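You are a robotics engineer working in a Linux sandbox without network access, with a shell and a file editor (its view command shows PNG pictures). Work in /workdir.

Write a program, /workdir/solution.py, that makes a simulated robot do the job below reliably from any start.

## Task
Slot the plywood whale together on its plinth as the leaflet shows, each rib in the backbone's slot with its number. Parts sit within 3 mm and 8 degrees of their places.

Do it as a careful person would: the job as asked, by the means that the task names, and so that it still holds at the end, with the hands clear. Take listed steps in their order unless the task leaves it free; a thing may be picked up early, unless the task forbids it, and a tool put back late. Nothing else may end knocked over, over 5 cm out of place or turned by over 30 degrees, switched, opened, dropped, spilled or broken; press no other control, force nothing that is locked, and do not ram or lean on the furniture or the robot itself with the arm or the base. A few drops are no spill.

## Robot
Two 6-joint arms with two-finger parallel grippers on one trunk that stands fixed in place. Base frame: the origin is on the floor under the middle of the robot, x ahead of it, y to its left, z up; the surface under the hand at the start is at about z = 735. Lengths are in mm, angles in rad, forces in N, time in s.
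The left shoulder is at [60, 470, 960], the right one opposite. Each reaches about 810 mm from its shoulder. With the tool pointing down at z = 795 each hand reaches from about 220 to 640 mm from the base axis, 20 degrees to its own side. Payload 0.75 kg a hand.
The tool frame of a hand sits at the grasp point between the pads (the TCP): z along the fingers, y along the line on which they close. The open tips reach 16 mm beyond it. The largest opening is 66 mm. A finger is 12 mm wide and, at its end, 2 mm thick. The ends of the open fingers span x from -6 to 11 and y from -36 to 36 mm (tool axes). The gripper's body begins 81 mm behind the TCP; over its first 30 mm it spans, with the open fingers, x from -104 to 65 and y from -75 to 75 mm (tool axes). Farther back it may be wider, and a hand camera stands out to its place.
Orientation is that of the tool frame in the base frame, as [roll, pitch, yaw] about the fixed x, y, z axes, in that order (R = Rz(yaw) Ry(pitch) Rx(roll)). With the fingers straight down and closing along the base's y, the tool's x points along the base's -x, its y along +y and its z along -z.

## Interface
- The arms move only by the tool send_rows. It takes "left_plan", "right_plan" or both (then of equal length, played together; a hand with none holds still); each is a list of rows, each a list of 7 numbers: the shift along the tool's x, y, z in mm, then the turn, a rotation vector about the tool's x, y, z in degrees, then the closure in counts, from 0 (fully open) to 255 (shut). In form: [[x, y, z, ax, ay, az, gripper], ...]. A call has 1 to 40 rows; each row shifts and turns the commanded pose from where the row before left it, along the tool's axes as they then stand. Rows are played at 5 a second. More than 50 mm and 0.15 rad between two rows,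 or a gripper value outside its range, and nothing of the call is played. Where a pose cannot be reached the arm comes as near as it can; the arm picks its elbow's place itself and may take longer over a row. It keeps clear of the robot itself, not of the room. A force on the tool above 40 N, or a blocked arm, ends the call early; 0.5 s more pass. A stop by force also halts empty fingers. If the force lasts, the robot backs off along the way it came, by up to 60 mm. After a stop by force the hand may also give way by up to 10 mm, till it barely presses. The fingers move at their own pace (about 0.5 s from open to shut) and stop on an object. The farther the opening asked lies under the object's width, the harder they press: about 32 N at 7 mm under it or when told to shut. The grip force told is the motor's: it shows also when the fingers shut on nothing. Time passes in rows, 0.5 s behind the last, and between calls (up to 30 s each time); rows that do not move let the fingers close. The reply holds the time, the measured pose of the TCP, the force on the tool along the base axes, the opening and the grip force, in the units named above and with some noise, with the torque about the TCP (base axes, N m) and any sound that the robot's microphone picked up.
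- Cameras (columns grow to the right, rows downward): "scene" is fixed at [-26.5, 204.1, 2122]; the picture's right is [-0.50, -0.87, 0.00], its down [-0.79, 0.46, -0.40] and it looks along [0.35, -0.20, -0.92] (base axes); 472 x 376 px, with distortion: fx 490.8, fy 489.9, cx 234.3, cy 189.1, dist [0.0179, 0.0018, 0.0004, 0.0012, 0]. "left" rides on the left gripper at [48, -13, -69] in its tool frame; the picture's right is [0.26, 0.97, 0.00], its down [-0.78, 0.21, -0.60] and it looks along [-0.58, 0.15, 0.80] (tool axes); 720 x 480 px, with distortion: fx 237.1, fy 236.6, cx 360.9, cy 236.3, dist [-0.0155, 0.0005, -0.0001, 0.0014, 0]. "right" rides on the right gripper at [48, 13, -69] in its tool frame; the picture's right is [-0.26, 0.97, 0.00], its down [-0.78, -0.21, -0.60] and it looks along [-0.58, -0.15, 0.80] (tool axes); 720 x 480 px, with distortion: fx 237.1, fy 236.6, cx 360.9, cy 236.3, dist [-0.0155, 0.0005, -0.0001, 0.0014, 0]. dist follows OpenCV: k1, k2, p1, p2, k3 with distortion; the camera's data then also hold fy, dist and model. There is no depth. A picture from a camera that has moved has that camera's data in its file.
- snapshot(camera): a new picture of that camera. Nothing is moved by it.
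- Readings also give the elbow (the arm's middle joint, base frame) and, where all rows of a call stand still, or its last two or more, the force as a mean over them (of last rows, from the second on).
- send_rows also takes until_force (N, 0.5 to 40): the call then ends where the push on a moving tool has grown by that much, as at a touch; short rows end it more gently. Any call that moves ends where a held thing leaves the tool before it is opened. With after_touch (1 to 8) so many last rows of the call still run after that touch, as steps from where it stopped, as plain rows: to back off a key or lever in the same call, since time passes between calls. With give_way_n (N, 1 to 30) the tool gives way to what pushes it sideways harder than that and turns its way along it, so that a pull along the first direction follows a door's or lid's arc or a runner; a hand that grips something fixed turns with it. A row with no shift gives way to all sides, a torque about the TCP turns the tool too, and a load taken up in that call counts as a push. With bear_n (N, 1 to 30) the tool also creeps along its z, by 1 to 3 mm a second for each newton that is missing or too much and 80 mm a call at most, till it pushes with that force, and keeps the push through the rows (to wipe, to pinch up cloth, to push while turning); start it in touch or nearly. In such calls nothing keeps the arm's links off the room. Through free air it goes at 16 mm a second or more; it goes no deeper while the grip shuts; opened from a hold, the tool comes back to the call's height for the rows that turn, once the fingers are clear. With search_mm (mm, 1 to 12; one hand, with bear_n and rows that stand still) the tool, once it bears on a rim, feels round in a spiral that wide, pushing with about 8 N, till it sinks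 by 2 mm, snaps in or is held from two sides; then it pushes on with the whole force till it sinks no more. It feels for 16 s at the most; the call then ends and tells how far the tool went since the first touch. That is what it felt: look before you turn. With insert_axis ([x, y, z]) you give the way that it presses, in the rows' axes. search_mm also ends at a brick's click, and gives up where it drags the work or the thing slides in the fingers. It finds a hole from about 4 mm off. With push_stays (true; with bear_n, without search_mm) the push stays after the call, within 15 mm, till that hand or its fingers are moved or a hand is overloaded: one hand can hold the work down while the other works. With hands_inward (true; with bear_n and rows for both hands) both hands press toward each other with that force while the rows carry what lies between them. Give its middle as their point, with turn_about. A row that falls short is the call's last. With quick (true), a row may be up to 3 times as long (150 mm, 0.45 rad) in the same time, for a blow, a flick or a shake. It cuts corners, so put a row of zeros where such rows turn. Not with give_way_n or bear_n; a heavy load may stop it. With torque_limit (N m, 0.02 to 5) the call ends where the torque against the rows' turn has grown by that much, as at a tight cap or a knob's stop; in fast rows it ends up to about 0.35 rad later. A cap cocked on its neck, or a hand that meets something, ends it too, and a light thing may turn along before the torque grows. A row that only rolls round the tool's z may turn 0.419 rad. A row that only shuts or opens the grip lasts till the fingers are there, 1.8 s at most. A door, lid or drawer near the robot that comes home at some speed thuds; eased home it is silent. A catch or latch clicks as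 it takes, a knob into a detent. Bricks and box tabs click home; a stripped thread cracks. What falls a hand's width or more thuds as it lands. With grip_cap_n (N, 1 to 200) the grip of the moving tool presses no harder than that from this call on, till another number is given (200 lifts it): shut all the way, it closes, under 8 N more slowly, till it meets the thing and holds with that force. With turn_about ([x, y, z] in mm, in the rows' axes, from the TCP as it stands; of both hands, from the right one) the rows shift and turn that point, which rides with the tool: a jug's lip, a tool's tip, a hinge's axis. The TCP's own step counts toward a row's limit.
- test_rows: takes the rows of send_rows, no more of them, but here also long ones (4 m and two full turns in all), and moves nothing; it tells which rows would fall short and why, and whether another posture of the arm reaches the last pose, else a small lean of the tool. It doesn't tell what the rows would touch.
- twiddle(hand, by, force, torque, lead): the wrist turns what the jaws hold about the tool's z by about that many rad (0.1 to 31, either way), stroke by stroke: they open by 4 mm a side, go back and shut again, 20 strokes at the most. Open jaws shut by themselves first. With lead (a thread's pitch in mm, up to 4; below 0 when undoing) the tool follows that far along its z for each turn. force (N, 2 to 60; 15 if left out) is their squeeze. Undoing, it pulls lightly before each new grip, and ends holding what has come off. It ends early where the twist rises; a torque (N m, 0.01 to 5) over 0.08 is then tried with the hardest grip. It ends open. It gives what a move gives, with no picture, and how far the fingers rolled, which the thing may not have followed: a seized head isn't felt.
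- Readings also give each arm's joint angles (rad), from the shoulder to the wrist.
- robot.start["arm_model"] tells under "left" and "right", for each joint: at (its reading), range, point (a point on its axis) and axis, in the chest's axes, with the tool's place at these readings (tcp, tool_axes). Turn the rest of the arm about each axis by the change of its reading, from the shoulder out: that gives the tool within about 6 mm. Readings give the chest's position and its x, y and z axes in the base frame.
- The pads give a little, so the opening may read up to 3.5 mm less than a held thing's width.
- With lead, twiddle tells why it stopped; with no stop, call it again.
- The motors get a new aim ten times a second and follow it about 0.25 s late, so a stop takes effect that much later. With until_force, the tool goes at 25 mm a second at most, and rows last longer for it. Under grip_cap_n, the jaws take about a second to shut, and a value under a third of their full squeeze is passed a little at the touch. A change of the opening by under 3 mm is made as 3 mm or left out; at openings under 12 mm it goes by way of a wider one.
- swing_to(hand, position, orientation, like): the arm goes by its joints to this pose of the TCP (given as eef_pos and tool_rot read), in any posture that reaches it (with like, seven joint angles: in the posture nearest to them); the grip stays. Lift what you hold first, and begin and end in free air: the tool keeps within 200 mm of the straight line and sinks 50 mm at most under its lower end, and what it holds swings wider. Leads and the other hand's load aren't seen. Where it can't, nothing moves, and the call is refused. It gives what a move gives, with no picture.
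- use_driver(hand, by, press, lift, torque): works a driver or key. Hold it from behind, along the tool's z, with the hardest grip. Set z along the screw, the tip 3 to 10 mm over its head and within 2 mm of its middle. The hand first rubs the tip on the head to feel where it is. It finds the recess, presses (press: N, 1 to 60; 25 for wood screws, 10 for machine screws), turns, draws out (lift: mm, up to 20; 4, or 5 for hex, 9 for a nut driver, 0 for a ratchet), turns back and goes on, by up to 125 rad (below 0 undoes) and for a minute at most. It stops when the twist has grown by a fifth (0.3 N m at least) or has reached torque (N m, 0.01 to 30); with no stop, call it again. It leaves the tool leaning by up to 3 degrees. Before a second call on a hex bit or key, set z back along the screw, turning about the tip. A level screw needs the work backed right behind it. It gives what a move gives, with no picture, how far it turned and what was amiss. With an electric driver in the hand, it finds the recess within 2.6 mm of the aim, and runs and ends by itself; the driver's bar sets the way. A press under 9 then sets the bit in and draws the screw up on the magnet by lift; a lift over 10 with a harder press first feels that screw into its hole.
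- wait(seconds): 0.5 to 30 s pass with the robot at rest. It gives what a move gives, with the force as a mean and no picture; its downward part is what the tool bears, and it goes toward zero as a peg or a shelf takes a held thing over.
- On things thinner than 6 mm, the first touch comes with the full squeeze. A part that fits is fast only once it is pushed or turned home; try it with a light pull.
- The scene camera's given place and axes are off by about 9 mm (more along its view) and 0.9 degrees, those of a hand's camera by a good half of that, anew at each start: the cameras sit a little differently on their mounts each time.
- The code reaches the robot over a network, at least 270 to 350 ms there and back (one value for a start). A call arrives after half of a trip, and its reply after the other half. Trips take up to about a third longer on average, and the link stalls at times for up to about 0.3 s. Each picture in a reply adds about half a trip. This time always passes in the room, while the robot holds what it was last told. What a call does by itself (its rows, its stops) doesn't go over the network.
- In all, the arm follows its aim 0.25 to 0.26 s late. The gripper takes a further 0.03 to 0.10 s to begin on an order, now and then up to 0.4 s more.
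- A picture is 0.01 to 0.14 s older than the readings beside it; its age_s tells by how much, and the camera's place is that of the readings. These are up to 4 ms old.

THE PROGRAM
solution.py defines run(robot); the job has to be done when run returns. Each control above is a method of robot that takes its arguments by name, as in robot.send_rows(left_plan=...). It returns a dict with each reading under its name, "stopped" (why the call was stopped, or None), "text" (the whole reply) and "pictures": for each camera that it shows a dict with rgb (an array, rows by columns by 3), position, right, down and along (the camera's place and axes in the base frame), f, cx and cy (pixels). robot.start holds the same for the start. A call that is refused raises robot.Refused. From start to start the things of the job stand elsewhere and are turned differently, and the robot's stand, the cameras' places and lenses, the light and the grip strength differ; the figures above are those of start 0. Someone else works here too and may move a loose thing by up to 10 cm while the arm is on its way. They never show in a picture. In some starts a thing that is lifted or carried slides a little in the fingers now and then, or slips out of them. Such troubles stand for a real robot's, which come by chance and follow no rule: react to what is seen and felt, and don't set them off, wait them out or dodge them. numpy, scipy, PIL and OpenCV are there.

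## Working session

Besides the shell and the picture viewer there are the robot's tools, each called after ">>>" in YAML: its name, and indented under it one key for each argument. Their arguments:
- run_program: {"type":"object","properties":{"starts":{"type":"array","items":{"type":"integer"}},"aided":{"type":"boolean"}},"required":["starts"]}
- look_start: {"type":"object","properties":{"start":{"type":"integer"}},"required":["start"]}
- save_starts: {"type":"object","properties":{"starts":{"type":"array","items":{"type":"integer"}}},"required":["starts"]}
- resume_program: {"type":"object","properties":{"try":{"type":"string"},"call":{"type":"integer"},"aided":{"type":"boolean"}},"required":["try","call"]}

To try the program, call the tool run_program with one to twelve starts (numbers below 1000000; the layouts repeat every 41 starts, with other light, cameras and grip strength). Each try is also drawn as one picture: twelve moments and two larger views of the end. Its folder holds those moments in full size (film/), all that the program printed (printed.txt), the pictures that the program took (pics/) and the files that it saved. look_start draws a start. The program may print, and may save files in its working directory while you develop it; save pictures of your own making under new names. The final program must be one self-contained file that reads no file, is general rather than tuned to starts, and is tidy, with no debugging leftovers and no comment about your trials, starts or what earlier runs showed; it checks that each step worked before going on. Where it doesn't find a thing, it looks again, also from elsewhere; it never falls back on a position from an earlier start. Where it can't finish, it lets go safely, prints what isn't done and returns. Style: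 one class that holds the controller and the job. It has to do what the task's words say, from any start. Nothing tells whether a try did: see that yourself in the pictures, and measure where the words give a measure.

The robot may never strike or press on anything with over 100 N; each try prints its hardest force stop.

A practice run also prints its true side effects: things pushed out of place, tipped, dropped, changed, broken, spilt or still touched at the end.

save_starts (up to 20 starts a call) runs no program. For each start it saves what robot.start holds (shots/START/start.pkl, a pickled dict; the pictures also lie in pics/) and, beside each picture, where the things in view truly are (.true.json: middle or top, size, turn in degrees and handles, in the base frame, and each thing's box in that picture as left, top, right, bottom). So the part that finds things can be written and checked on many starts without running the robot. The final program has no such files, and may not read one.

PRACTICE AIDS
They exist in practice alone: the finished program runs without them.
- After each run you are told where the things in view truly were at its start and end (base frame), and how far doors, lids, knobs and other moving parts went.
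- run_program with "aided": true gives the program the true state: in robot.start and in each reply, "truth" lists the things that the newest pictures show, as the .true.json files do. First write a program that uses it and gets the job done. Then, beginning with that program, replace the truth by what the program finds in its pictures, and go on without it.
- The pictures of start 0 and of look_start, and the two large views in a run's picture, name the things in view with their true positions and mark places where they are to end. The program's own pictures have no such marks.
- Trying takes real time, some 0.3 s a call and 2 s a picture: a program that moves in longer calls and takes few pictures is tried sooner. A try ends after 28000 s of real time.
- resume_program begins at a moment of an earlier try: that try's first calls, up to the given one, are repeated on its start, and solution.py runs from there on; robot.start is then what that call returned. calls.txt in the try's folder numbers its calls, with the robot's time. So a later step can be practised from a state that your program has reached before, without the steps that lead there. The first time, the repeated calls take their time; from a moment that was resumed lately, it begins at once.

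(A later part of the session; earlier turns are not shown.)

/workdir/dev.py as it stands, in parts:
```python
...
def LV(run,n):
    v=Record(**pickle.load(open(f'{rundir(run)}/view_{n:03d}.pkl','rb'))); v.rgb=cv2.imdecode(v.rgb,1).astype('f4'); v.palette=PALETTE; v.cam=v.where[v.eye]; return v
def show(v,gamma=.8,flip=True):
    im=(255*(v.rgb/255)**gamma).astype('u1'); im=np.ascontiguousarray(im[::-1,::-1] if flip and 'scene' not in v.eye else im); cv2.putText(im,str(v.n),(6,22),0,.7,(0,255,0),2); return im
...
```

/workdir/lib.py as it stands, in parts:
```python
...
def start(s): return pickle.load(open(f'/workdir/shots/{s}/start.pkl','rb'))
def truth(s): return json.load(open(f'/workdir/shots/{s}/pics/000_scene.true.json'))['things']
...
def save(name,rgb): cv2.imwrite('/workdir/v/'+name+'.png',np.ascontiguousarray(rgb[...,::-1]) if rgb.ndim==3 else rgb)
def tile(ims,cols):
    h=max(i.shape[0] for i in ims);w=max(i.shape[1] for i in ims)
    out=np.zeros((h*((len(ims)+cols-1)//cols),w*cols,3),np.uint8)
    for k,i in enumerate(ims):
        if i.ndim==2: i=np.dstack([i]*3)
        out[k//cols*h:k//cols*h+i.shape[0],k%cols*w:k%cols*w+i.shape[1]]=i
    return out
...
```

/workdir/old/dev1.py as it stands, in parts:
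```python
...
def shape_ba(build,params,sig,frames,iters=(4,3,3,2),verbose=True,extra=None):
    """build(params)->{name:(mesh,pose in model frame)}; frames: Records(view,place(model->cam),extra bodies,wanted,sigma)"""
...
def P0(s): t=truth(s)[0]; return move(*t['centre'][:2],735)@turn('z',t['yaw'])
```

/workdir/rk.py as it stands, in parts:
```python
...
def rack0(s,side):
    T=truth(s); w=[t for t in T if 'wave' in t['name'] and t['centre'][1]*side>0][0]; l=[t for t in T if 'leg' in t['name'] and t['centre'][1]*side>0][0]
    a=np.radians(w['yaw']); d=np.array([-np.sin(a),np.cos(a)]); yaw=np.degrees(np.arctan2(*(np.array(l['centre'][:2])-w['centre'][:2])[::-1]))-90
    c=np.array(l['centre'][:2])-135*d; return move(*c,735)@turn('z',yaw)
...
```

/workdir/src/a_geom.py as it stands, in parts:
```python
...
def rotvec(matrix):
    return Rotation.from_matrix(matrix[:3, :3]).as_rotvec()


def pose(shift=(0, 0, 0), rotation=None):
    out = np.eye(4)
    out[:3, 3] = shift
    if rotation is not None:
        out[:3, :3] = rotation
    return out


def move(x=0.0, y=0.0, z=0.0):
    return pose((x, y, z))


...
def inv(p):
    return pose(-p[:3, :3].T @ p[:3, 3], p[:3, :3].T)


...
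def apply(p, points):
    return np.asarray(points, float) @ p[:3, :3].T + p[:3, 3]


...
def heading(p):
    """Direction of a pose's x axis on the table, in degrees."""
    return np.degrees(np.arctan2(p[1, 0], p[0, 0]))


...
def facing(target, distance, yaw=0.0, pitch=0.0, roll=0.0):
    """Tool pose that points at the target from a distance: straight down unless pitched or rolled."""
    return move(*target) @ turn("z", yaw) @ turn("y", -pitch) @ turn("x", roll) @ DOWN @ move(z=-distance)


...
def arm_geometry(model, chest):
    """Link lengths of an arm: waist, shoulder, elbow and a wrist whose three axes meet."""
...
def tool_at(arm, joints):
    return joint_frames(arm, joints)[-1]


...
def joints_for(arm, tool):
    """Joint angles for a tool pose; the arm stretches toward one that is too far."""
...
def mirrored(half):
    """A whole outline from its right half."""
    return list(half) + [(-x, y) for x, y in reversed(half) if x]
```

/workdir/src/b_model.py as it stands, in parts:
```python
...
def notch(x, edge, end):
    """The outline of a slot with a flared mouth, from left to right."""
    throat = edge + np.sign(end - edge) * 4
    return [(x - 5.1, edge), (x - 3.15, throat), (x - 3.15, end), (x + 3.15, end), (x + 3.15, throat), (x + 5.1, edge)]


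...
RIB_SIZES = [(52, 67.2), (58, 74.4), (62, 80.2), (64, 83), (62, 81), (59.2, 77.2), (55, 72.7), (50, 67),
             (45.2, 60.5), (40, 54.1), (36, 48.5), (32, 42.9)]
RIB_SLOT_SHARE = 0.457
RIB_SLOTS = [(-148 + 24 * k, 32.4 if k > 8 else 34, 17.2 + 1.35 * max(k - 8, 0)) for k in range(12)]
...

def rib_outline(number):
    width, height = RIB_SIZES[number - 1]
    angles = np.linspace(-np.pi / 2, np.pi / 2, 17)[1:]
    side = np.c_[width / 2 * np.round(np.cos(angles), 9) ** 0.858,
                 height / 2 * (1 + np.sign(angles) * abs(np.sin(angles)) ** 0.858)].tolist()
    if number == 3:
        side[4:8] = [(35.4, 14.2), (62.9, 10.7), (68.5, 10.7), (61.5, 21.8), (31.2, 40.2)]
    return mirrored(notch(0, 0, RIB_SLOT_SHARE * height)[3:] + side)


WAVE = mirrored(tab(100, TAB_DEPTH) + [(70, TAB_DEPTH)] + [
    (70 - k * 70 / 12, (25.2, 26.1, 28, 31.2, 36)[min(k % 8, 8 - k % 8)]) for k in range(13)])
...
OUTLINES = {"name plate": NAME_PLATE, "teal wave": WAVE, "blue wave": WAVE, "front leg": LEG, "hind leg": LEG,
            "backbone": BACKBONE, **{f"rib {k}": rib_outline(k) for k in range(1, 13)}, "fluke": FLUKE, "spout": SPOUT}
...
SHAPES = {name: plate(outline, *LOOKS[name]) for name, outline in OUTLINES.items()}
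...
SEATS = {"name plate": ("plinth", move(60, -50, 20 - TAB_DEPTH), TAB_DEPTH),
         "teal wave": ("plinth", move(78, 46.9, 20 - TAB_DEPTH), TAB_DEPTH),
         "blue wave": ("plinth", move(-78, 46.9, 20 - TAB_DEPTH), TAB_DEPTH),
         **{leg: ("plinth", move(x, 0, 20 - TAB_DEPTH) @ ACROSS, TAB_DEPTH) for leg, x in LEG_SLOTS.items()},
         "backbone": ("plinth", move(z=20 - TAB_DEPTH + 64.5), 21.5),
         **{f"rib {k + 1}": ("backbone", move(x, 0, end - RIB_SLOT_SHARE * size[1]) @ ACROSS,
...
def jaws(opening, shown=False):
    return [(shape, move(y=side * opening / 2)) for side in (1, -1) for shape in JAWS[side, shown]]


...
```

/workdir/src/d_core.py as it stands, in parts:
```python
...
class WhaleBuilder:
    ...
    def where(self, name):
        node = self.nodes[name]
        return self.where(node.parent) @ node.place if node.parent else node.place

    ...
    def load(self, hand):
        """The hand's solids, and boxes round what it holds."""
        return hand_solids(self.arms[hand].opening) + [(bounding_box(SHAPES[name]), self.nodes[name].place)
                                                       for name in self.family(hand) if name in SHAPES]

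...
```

View /workdir/v/a.png

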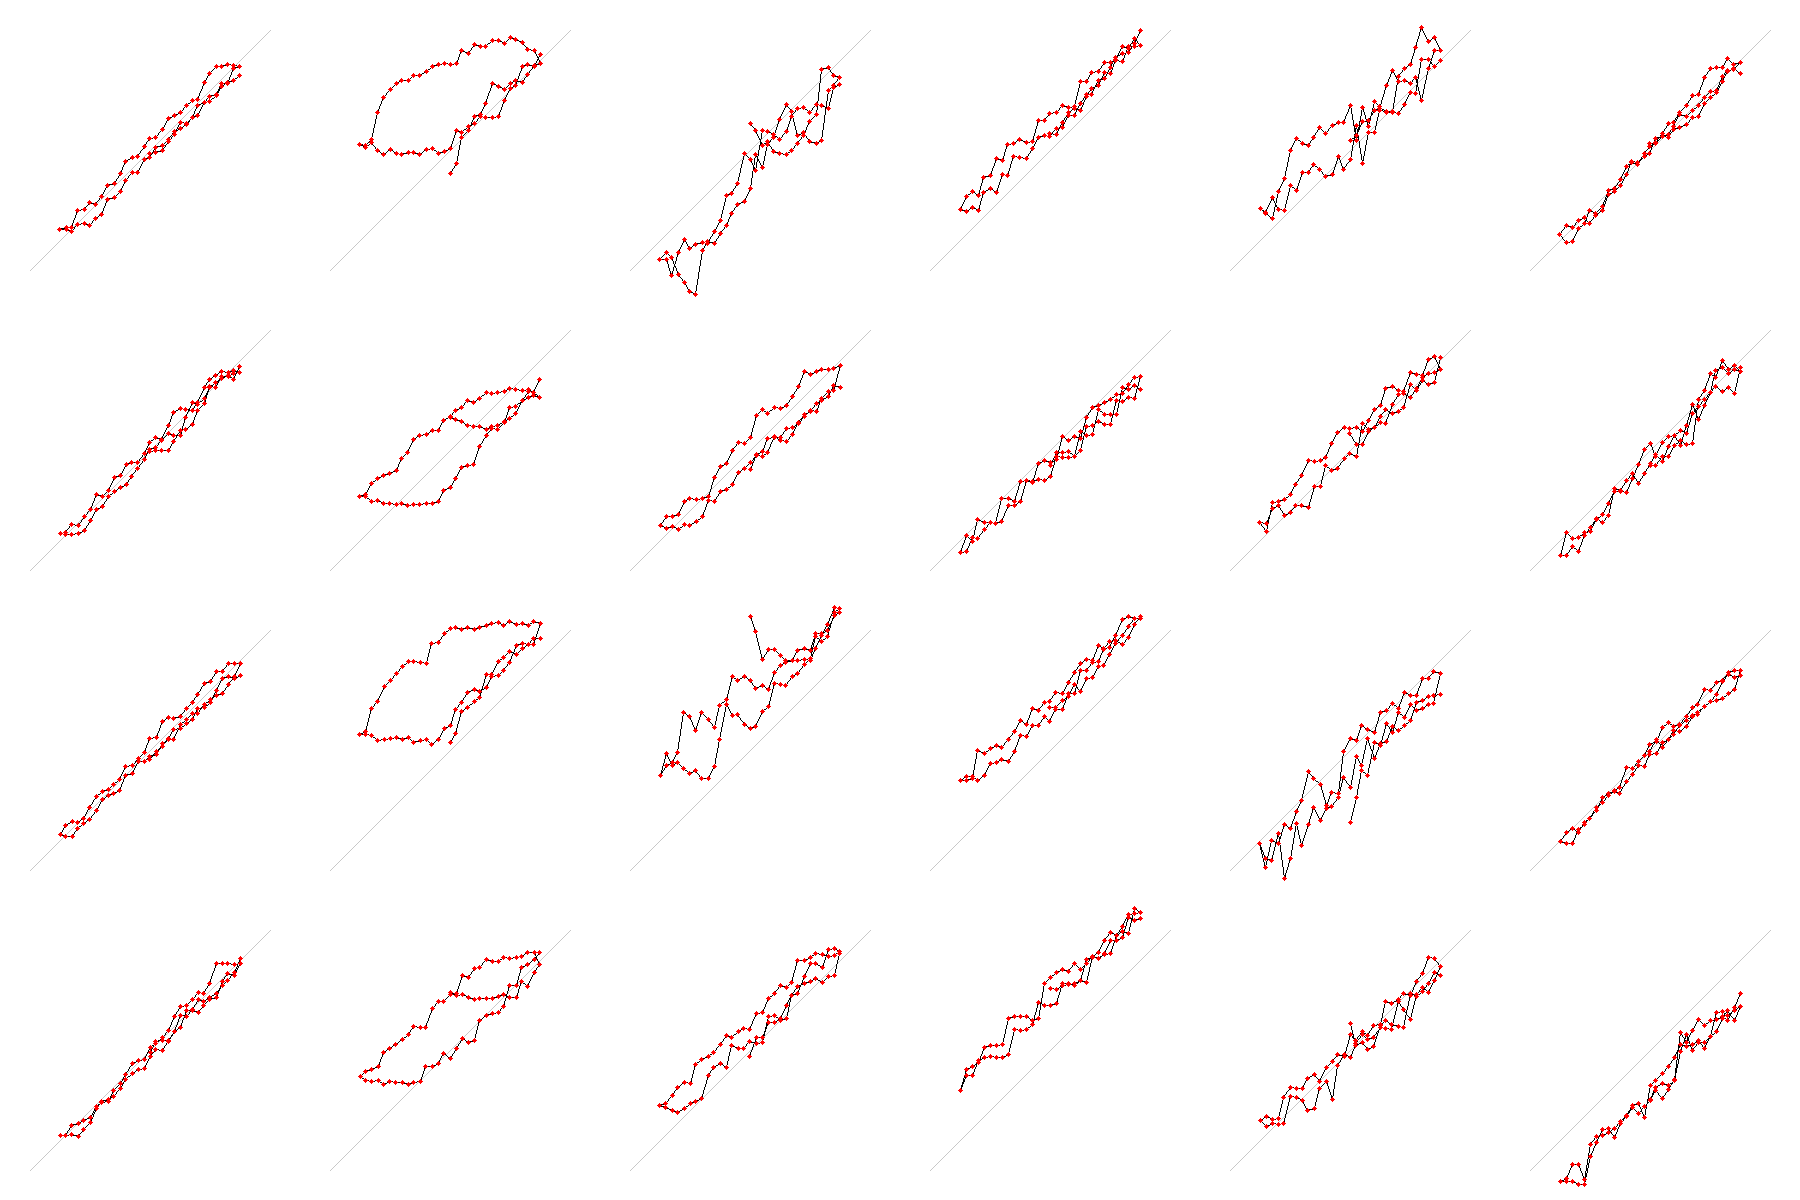

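```bash
cd /workdir && cat > t.py <<'E'
from dev import *
st=start(8); chest=pose(st["chest position"], np.transpose(st["chest axes"]))
arm=arm_geometry(st['arm_model']['right'],chest)
im=np.full((4*300,2*800,3),255,np.uint8)
for r,run in enumerate(('011_start8','011_start3')):
    R=pickle.load(open(f'runs/{run}/R.pkl','rb')); n=len(R)//2
    for k,(part,T) in enumerate(zip((R[:n],R[n:]),(facing((400,-30,900),0,0),facing((420,-380,900),0,90)))):
        q0=joints_for(arm,T); S=[x for x in part if x[0]=='step']
        E=np.array([np.r_[tool_at(arm,q0+x[2])[:3,3]-tool_at(arm,q0+x[3])[:3,3],np.degrees(rotvec(tool_at(arm,q0+x[2])@inv(tool_at(arm,q0+x[3]))))] for x in S])
        print(run,k,np.diff(E,axis=0).std(0),np.diff(E,2,axis=0).std(0))
        for j in range(6):
            y=(E[:,j]-np.median(E[:,j]))*(12 if j<3 else 100)
            P=np.c_[np.arange(len(E))*10+20+800*(j//3),(2*r+k)*300+150-y].astype(np.int32); cv2.polylines(im,[P],False,[(255,0,0),(0,160,0),(0,0,255)][j%3],1,cv2.LINE_AA)
save('a',im)
E
python t.py
```

```text
011_start8 0 [0.77 0.89 1.45 0.25 0.18 0.08] [1.16 1.38 1.93 0.4  0.29 0.12]
011_start8 1 [0.76 0.63 0.82 0.16 0.23 0.13] [1.1  0.87 0.82 0.25 0.32 0.2 ]
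011_start3 0 [0.73 0.83 1.28 0.25 0.18 0.06] [1.24 1.3  1.73 0.45 0.3  0.11]
011_start3 1 [0.75 0.62 0.86 0.16 0.24 0.15] [1.15 0.91 1.1  0.25 0.36 0.24]
```

View /workdir/v/a.png

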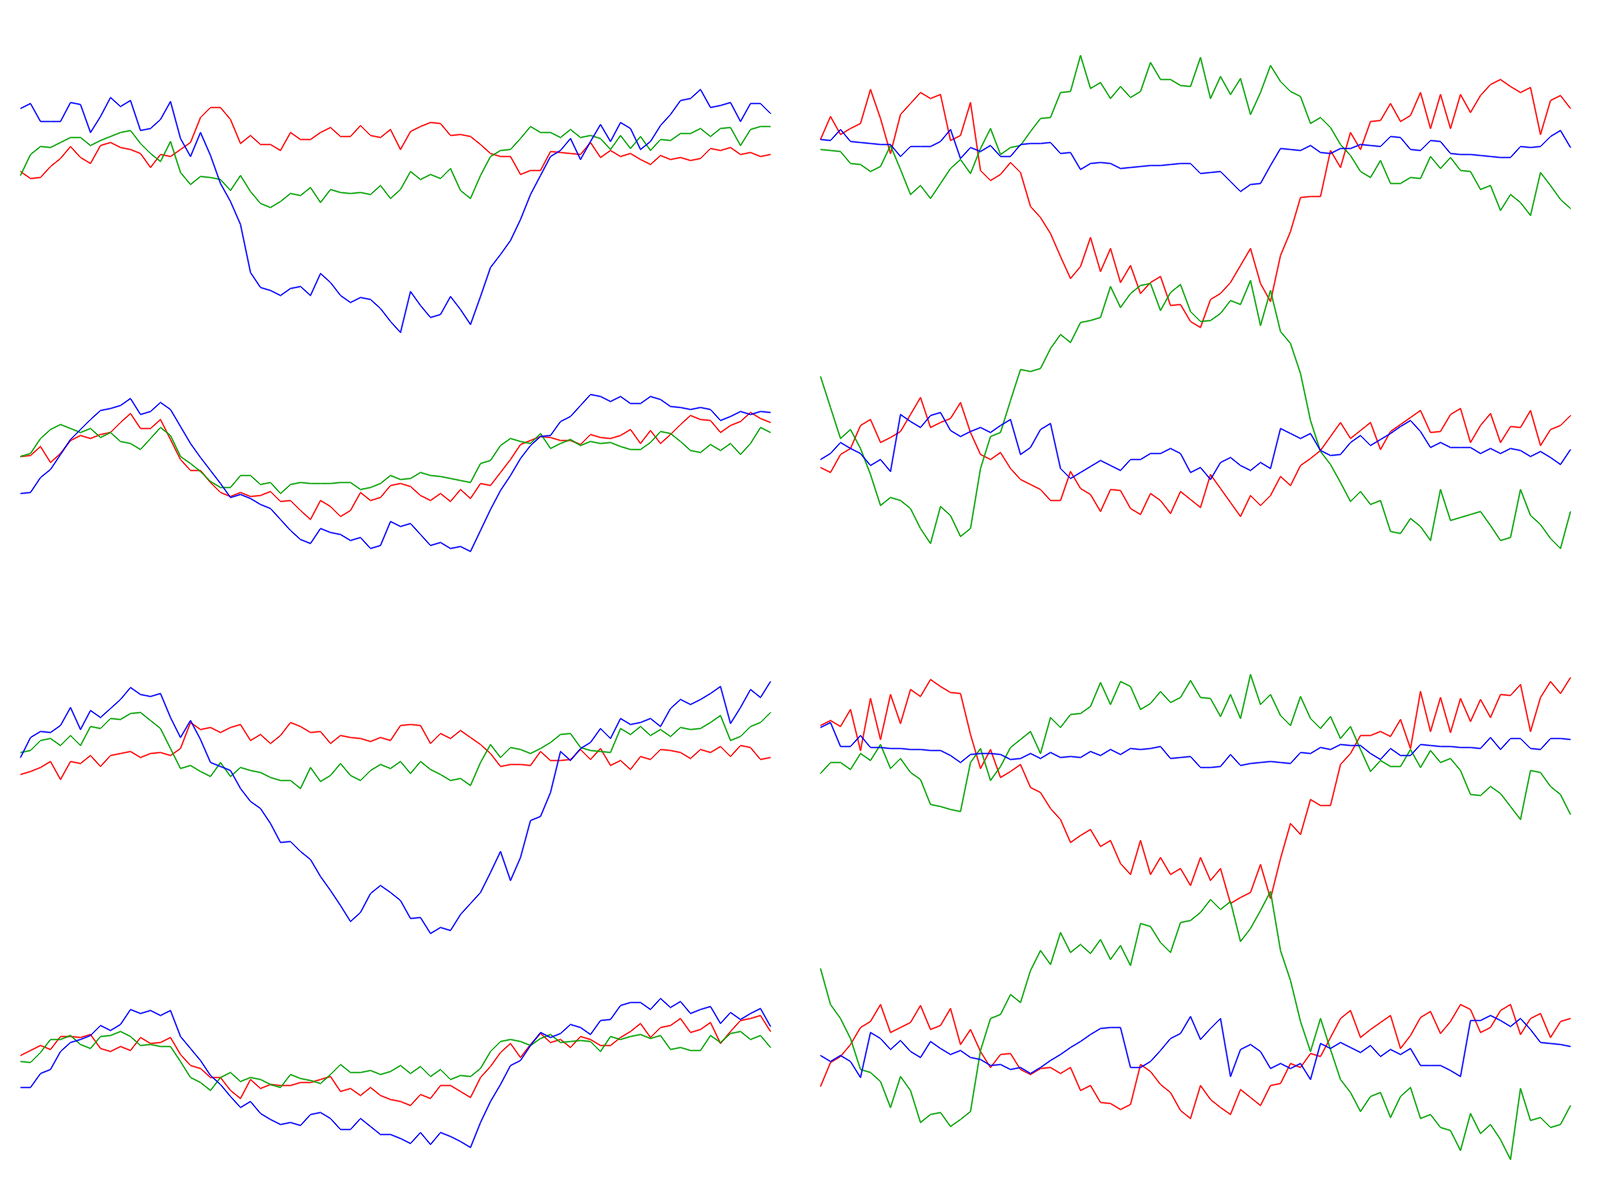

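```bash
cd /workdir && awk '/PLAN rib 4/{p=1} /PLAN rib 6/{p=0} p' runs/010_start8/log.txt | cut -c1-260 | tail -48; cat > t.py <<'E'
from dev import *
save('a',tile([show(LV(10,n)) for n in (159,160,161,162,184,186)],2))
E
python t.py
```

```text
  reg 151 left camera left rack:396/460 spout:87/105 rib 6:90/108 rib 5:63/77 moved [ 0.21 -0.39 -0.39  0.25 -0.13  0.02]
l t 1053.3 at [489.1 483.3 882.7] lag [  3   4 -17 -15  24   8] F [6.8, 0.4, 0.4] op 27.9  
l t 1055.5 at [486.5 477.2 855.5] lag [ -7 -10 -18 -19  22  15] F [2.4, -0.4, 1.6] op 27.9  
  reg 152 left camera left rack:331/376 spout:44/73 rib 6:123/154 rib 5:94/100 moved [-0.38  0.33  0.09  0.1   0.05 -0.02]
l t 1057.5 at [488.8 485.5 850.8] lag [  1 -10 -18 -12  18  10] F [0.8, 0.2, 2.4] op 27.9  
l t 1059.5 at [485.7 477.4 825.5] lag [ -6  -8 -19 -17  21   9] F [-0.3, 0.9, 1.6] op 27.9  
l t 1061.2 at [486.  477.4 819.6] lag [ -5  -9 -22 -15  24   5] F [1.1, 0.1, 3.0] op 27.9  
  reg 153 left camera left rack:227/258 rib 6:120/157 rib 5:129/137 moved [ 0.2   0.03 -0.01  0.01 -0.02 -0.01]
   take miss [ 0.62 -0.28  1.23] [-0.11 -0.08 -0.19]
l t 1063.4 at [478.1 483.1 831. ] lag [  6  15  -4 -14  15  16] F [-0.4, -1.1, -5.0] op 27.9  
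l t 1065.6 at [484.8 477.8 827.6] lag [ -5 -11 -18 -21  24  14] F [1.7, 0.5, 3.2] op 27.9  
l t 1067.5 at [485.2 477.3 819. ] lag [ -2 -12 -18 -23  26  17] F [0.8, 0.9, 2.3] op 27.9  
  reg 154 left camera left rack:222/254 rib 6:126/163 rib 5:131/138 moved [ 0.11 -0.33 -0.12  0.03 -0.04 -0.04]
   take miss [ 0.18 -0.45  0.67] [0.13 0.03 0.  ]
l t 1070.0 at [485.3 477.1 818.7] lag [ -3 -12 -18 -19  26  12] F [0.1, 0.6, 4.7] op 4.9  
l t 1072.9 at [484.7 479.7 839.1] lag [ -1  16  -3 -14  16  11] F [0.1, -1.0, -4.8] op 4.9  
   lift miss [-0.6   2.64 -0.16] [-0.01  0.12  0.1 ]
l t 1074.4 at [485.6 480.2 888.4] lag [  1  18  -7 -19  17  15] F [-0.4, -0.6, -5.3] op 4.9  
  reg 155 left camera left rack:409/477 spout:90/104 rib 6:97/119 rib 5:87/92 moved [ 0.18 -0.02 -0.15 -0.11 -0.04  0.1 ]
   in hand [ 0.71  0.03  0.65  0.02  0.59 -0.18]
l t 1082.5 at [ 401.2   72.1 1007. ] lag [  2  11  -9 -16  14  -2] F [-10.4, 9.6, -4.5] op 4.9  
r t 1088.4 at [397.4 -12.4 991.5] lag [11 -6 10 16 15 -4] F [-6.9, -4.8, 2.0] op 65.5  
r t 1093.2 at [368.9   0.2 983.6] lag [11 23 -6 16 10 -2] F [6.8, 5.7, -3.2] op 65.5  
r t 1101.0 at [ 306.2 -561.   996.3] lag [  9  24  -9 -19 -14  21] F [5.5, -1.1, 0.4] op 65.5  
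l t 1109.7 at [374.9  72.7 959.2] lag [ -3  48 -41 -19  29   8] F [8.5, -10.3, 1.2] op 4.9  
  reg 158 left camera plinth:149/149 backbone:322/367 rib 1:44/64 rib 2:53/78 rib 3:88/118 rib 4:37/61 blue wave:43/53 front leg:20/29 name plate:10/13 teal wave:34/46 hind leg:39/46 rib 5:86/93 moved [0.37 0.76 0.1  0.15 0.1  0.03]
l t 1111.7 at [381.   74.6 947.7] lag [  2  51 -43 -17  30   7] F [9.6, -11.0, 1.4] op 4.9  
l t 1113.8 at [370.6  71.7 926.7] lag [ -5  13 -28 -26  26   7] F [2.5, -1.4, 2.2] op 4.9  
  reg 159 left camera plinth:141/141 backbone:390/451 rib 1:58/79 rib 2:48/87 rib 3:116/155 rib 4:53/82 blue wave:71/79 front leg:21/30 name plate:35/38 teal wave:29/41 hind leg:49/65 rib 5:82/89 moved [-0.23 -0.18  0.1  -0.02  0.05  0.  ]
l t 1116.0 at [374.2  79.  940.5] lag [  2  42 -23 -20  15   7] F [6.1, -7.5, -0.8] op 4.9  
l t 1118.1 at [369.   72.2 922.9] lag [ -6  12 -22 -23  18   4] F [1.7, -1.6, 2.7] op 4.9  
  reg 160 left camera plinth:141/141 backbone:379/442 rib 1:62/82 rib 2:59/102 rib 3:119/153 rib 4:39/73 blue wave:88/94 front leg:25/35 name plate:31/32 teal wave:29/43 hind leg:47/61 rib 5:84/89 moved [-0.04 -0.01 -0.14 -0.02  0.04 -0.02]
   hover miss [-0.04  0.33 -1.22  0.29  0.1   0.04]
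l t 1120.8 at [367.3  72.1 914.3] lag [ -4  15 -20 -22  19   8] F [-2.0, 3.7, 0.5] op 4.9  
   down 48.81700000000001 [ 1.89 -0.   46.93 -0.25 -0.21  0.09]
l t 1123.9 at [367.7  68.8 902.6] lag [ -1  -8 -27 -22  21  11] F [3.2, -4.1, 16.5] op 5.1  
   down 23.908500000000004 [ 0.72  5.09 35.22  1.07  0.61  0.03]
l t 1127.2 at [369.4  71.3 868.9] lag [ -6   4 -27 -23  24   6] F [2.9, -2.3, 4.9] op 5.1  
   down -4 [-0.6   1.49  1.47  0.32  0.21  0.05]
  reg 161 left camera plinth:51/131 backbone:306/414 rib 1:88/125 rib 2:43/142 rib 3:101/158 rib 4:43/92 blue wave:73/107 front leg:13/33 name plate:0/25 teal wave:0/50 hind leg:38/92 rib 5:17/97 moved [-2.68 -1.19  0.71  0.33 -0.32 -0.96]
   seated [-1.24  4.96  1.23  0.38 -0.07  0.92]
l t 1129.2 at [370.3  70.5 868.3] lag [ -3  27 -22 -21  16   7] F [2.2, -0.3, -0.7] op 4.9  
l t 1130.9 at [369.8  71.1 868.5] lag [ -2  27 -23 -22  21   7] F [1.0, 0.2, -1.5] op 16.9  
l t 1133.4 at [367.9  73.6 889.9] lag [  2  43 -12 -20  19  12] F [0.2, -0.3, -4.5] op 16.9  
l t 1134.8 at [367.9  73.5 934.3] lag [  1  39  -3 -17  11   6] F [-0.8, 0.3, -4.8] op 40.1  
  reg 162 left camera plinth:142/142 backbone:377/458 rib 1:61/81 rib 2:53/92 rib 3:97/129 rib 4:16/59 rib 5:61/93 blue wave:65/70 front leg:24/35 name plate:18/22 teal wave:35/46 hind leg:53/62 moved [ 1.43  0.79 -0.65 -0.17  0.06  0.97]
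   placed [-0.14 -0.13 -0.02 -0.29 -0.14  0.13]
l t 1146.8 at [ 303.9  557.7 1002.8] lag [ 17   6 -15  -4   7  10] F [6.3, 1.7, 2.2] op 40.1  
```

View /workdir/v/a.png

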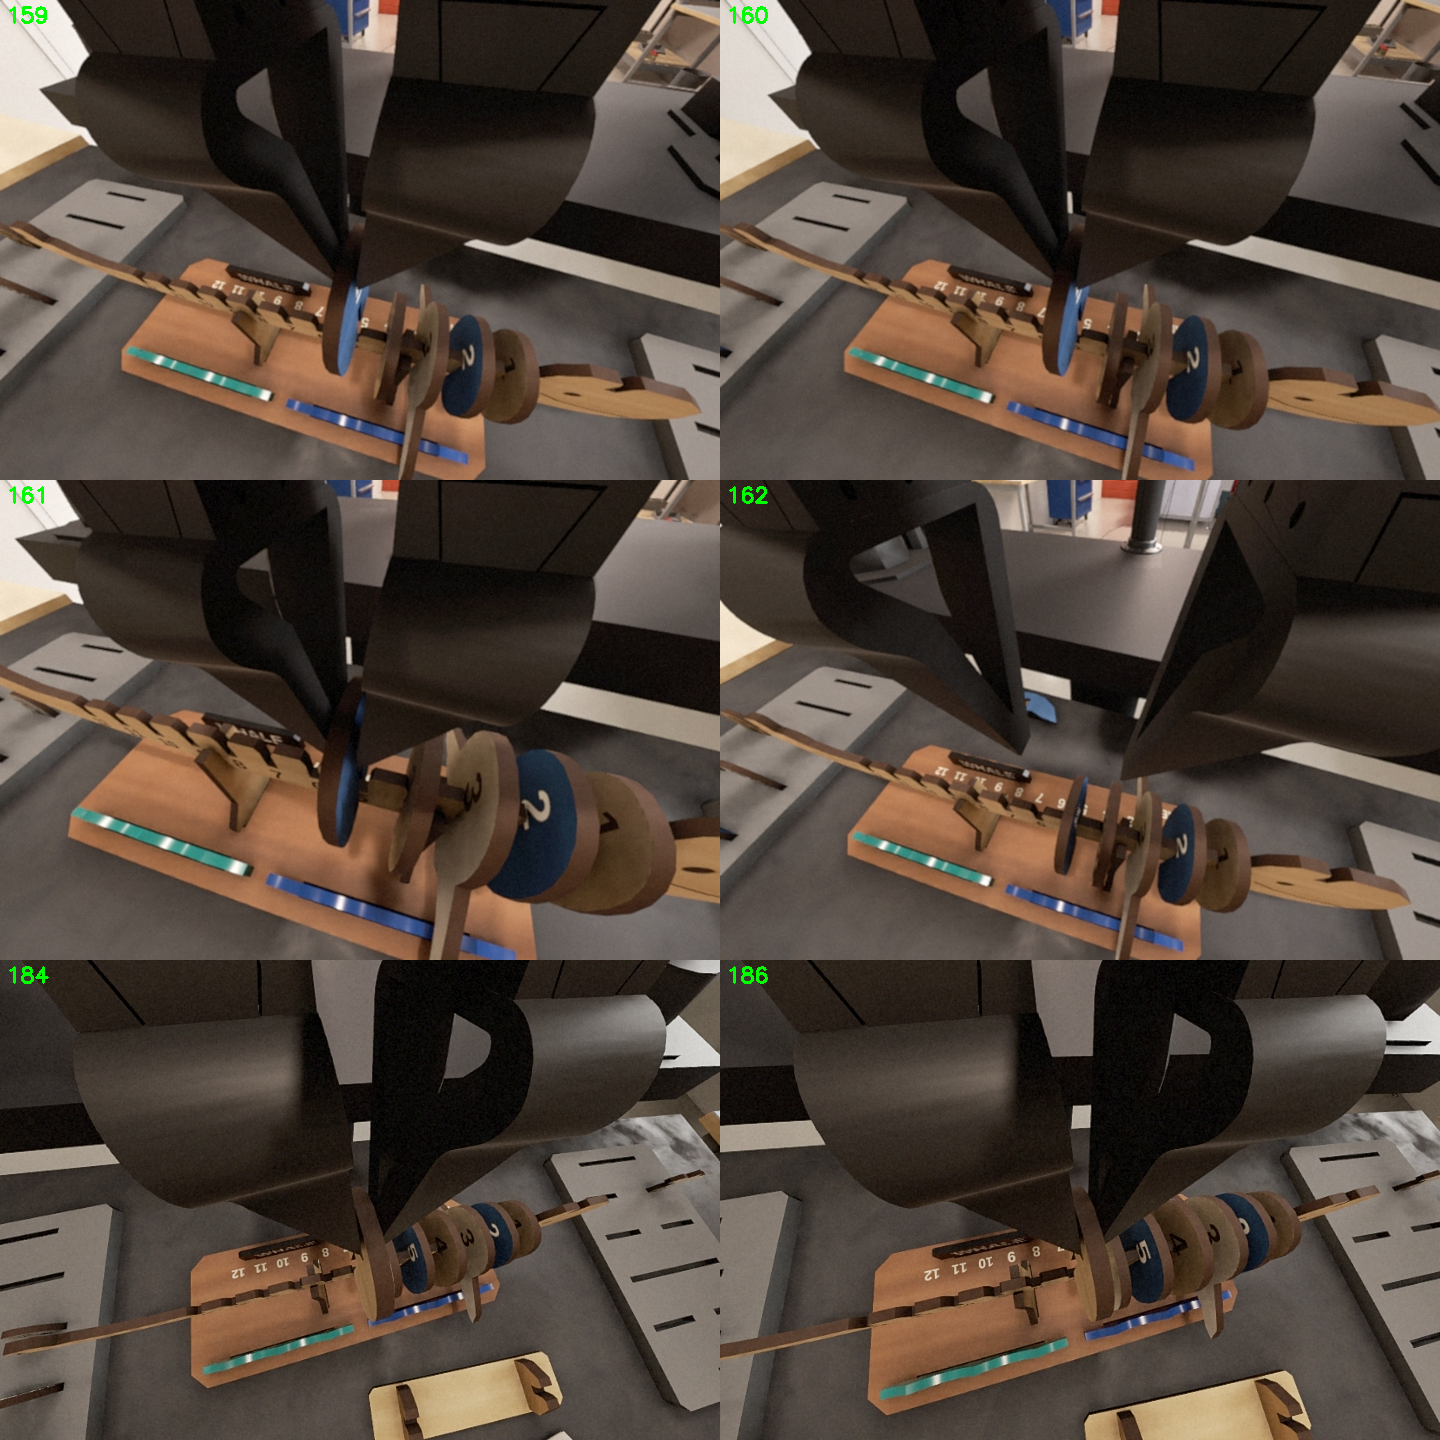

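```bash
cd /workdir && cat rk.py | head -30; python - <<'E'
import pickle
d=pickle.load(open('/workdir/rackfr.pkl','rb')); print(type(d), len(d))
from lib import *
for t in truth(3): print({k:v for k,v in t.items() if k!='box'})
E
```

```text
from dev import *
def rack0(s,side):
    T=truth(s); w=[t for t in T if 'wave' in t['name'] and t['centre'][1]*side>0][0]; l=[t for t in T if 'leg' in t['name'] and t['centre'][1]*side>0][0]
    a=np.radians(w['yaw']); d=np.array([-np.sin(a),np.cos(a)]); yaw=np.degrees(np.arctan2(*(np.array(l['centre'][:2])-w['centre'][:2])[::-1]))-90
    c=np.array(l['centre'][:2])-135*d; return move(*c,735)@turn('z',yaw)
def true_world(run,s):
    v=LV(run,70 if s==6 else 69); return v.where['plinth']@inv(P0(s))
<class 'list'> 60
{'name': 'slotted plinth', 'centre': [485.0, -2.0, 745.0], 'size': [330.0, 126.0, 20.0], 'yaw': -99.0, 'tilt': 0, 'foot_top_z': [735.0, 755.0]}
{'name': 'plywood leg', 'centre': [662.0, 321.0, 782.0], 'size': [56.0, 6.0, 86.0], 'yaw': -90.0, 'tilt': 0, 'foot_top_z': [739.0, 825.0]}
{'name': 'plywood leg', 'centre': [697.0, -462.0, 782.0], 'size': [56.0, 6.0, 86.0], 'yaw': -117.0, 'tilt': 0, 'foot_top_z': [739.0, 825.0]}
{'name': 'blue wave', 'centre': [392.0, 319.0, 757.0], 'size': [140.0, 6.0, 36.0], 'yaw': -90.0, 'tilt': 0, 'foot_top_z': [739.0, 775.0]}
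{'name': 'teal wave', 'centre': [505.0, -364.0, 757.0], 'size': [140.0, 6.0, 36.0], 'yaw': -117.0, 'tilt': 0, 'foot_top_z': [739.0, 775.0]}
{'name': 'black name plate', 'centre': [457.0, -339.0, 756.0], 'size': [96.0, 6.0, 34.0], 'yaw': -117.0, 'tilt': 0, 'foot_top_z': [739.0, 773.0]}
{'name': 'beige rib', 'centre': [447.0, 274.0, 772.0], 'size': [52.0, 6.0, 67.0], 'yaw': -90.0, 'tilt': 0, 'foot_top_z': [739.0, 806.0]}
{'name': 'blue rib', 'centre': [501.0, 274.0, 776.0], 'size': [58.0, 6.0, 74.0], 'yaw': -90.0, 'tilt': 0, 'foot_top_z': [739.0, 813.0]}
{'name': 'white flipper rib', 'centre': [554.0, 321.0, 779.0], 'size': [138.0, 6.0, 80.0], 'yaw': -90.0, 'tilt': 0, 'foot_top_z': [739.0, 819.0]}
{'name': 'beige rib', 'centre': [609.0, 275.0, 780.0], 'size': [64.0, 6.0, 83.0], 'yaw': -90.0, 'tilt': 0, 'foot_top_z': [739.0, 822.0]}
{'name': 'blue rib', 'centre': [608.0, 367.0, 779.0], 'size': [62.0, 6.0, 81.0], 'yaw': -90.0, 'tilt': 0, 'foot_top_z': [739.0, 820.0]}
{'name': 'white rib', 'centre': [500.0, 366.0, 778.0], 'size': [59.0, 6.0, 77.0], 'yaw': -90.0, 'tilt': 0, 'foot_top_z': [739.0, 816.0]}
{'name': 'beige rib', 'centre': [628.0, -479.0, 775.0], 'size': [55.0, 6.0, 73.0], 'yaw': -117.0, 'tilt': 0, 'foot_top_z': [739.0, 812.0]}
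{'name': 'blue rib', 'centre': [670.0, -397.0, 772.0], 'size': [50.0, 6.0, 67.0], 'yaw': -117.0, 'tilt': 0, 'foot_top_z': [739.0, 806.0]}
{'name': 'white rib', 'centre': [622.0, -372.0, 769.0], 'size': [45.0, 6.0, 60.0], 'yaw': -117.0, 'tilt': 0, 'foot_top_z': [739.0, 799.0]}
{'name': 'beige rib', 'centre': [532.0, -429.0, 766.0], 'size': [40.0, 6.0, 54.0], 'yaw': -117.0, 'tilt': 0, 'foot_top_z': [739.0, 793.0]}
```

```bash
cd /workdir && python - <<'E'
s=open('src/b_model.py').read()
a=s.index('def rib_outline'); b=s.index('WAVE = ')
s=s[:a]+'''def rib_outline(number):
    width, height = RIB_SIZES[number - 1]
    angles = np.radians([-57, -43, -28, -14, *np.linspace(0, 90, 8)])
    rise = np.where(angles < 0, -0.545, 0.53) * abs(np.sin(angles)) ** 0.84
    side = np.c_[width / 2 * np.round(np.cos(angles), 9) ** 0.84, height * np.round(0.47 + rise, 3)].tolist()
    if number == 3:
        side[1:5] = [(26.4, 13.6), (36.2, 14.3), (69, 9), (61.5, 21.8), (31.2, 40.2)]
    return mirrored(notch(0, 0, RIB_SLOT_SHARE * height)[3:] + side)


'''+s[b:]
s=s.replace('RIB_SLOT_SHARE = 0.457','RIB_SLOT_SHARE = 0.461')
open('src/b_model.py','w').write(s)
E
cat > t.py <<'E'
from dev import *
print(np.array(OUTLINES['rib 1'])[:6])
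names=['name plate','teal wave','blue wave','front leg','hind leg','backbone']+[f'rib {k}' for k in range(1,8)]+['spout']
def build(p):
    B={'plinth':(SHAPES['plinth'],np.eye(4))}
    for n in names:
        par,pl,_=SEATS[n]; base=B['backbone'][1] if par=='backbone' else np.eye(4)
        B[n]=(SHAPES[n],move(z=p[n])@base@pl)
    return B
frames=[]
for n in (162,174,184,185,186,188,199,200,204,205,212,213,214,218,220):
    v=LV(10,n); h=v.eye.split()[0]; E=inv(v.cam)
    only=['plinth']+[k for k in names if np.linalg.norm((inv(v.where['plinth'])@v.where[k])[:3,3]-build(dict.fromkeys(names,0))[k][1][:3,3])<5]
    ex={k:(sh,E@v.where[h]@p) for k,(sh,p) in enumerate(jaws(v.opening[h]))}
    frames.append(Record(view=v,place=E@v.where['plinth'],extra=ex,only=only))
p0=dict.fromkeys(names,0.); p0.update({k:2. for k in names[:6]}); p0.update({k:-2. for k in names[6:]})
p=shape_ba(build,p0,{'*':2},frames,iters=(5,4,3,3,2))
st=start(8); chest=pose(st["chest position"], np.transpose(st["chest axes"])); arm=arm_geometry(st['arm_model']['left'],chest); print(arm.upper,arm.fore,arm.hand)
exec(open('rk.py').read())
for s in range(20):
    out=[]
    for side,rack in ((1,'left rack'),(-1,'right rack')):
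        R=rack0(s,side); sh=np.array([60,470*side,960]); loc=apply(inv(R),sh)
        out+=[round(heading(R)),*np.round(loc[:2]),'plane',round(81-loc[1])]
    print(s,np.round(P0(s)[:2,3]),round(heading(P0(s))),*out)
E
python t.py
```

```text
[[ 3.15 30.98]
 [ 3.15  4.  ]
 [ 5.1   0.  ]
 [15.61 -0.  ]
 [19.99  5.04]
 [23.42 12.16]]
n 16957 inl 0.744 med 0.132
name plate=0.78(±0.4) teal wave=1.58(±0.2) blue wave=2.78(±0.2) front leg=0.56(±1.0) hind leg=1.93(±0.2) backbone=1.24 rib 1=-0.13 rib 2=-0.17 rib 3=-0.14 rib 4=0.07 rib 5=-0.01 rib 6=0.11 rib 7=0.08 spout=-1.89(±0.9)
305.8649538603596 299.99203322755085 199.67976862967367
0 [418. -26.] -85 -100 -11.0 -479.0 plane 560 -86 49.0 -427.0 plane 508
1 [493.  50.] -95 -82 -106.0 -400.0 plane 481 -82 87.0 -439.0 plane 520
2 [452. -46.] -92 -105 -2.0 -381.0 plane 462 -77 -31.0 -395.0 plane 476
3 [485.  -2.] -99 -90 -152.0 -466.0 plane 547 -117 297.0 -429.0 plane 510
4 [532.  50.] -87 -86 -68.0 -504.0 plane 585 -92 207.0 -468.0 plane 549
5 [494.  61.] -84 -80 -147.0 -454.0 plane 535 -84 68.0 -525.0 plane 606
6 [441.   7.] -94 -103 -20.0 -424.0 plane 505 -90 106.0 -374.0 plane 455
7 [520. 147.] -88 -86 -29.0 -547.0 plane 628 -97 257.0 -492.0 plane 573
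8 [378.  19.] -84 -89 -45.0 -347.0 plane 428 -84 106.0 -371.0 plane 452
9 [495.  65.] -85 -73 -139.0 -457.0 plane 538 -96 207.0 -396.0 plane 477
10 [475. -34.] -83 -78 -153.0 -428.0 plane 509 -93 154.0 -472.0 plane 553
11 [482.  63.] -92 -93 -15.0 -458.0 plane 539 -86 81.0 -497.0 plane 578
12 [517.  62.] -94 -91 19.0 -565.0 plane 646 -84 115.0 -533.0 plane 614
13 [ 433. -107.] -94 -90 -199.0 -479.0 plane 560 -89 60.0 -377.0 plane 458
14 [411.  38.] -93 -88 -63.0 -422.0 plane 503 -116 276.0 -287.0 plane 368
15 [432.  69.] -100 -75 -81.0 -357.0 plane 438 -98 256.0 -450.0 plane 531
16 [465.  66.] -91 -77 -159.0 -491.0 plane 572 -91 145.0 -400.0 plane 481
17 [532. 113.] -94 -86 -54.0 -484.0 plane 565 -79 78.0 -561.0 plane 642
18 [440.  20.] -84 -89 -127.0 -405.0 plane 486 -106 199.0 -382.0 plane 463
19 [442. -16.] -88 -77 -258.0 -439.0 plane 520 -103 150.0 -426.0 plane 507
```

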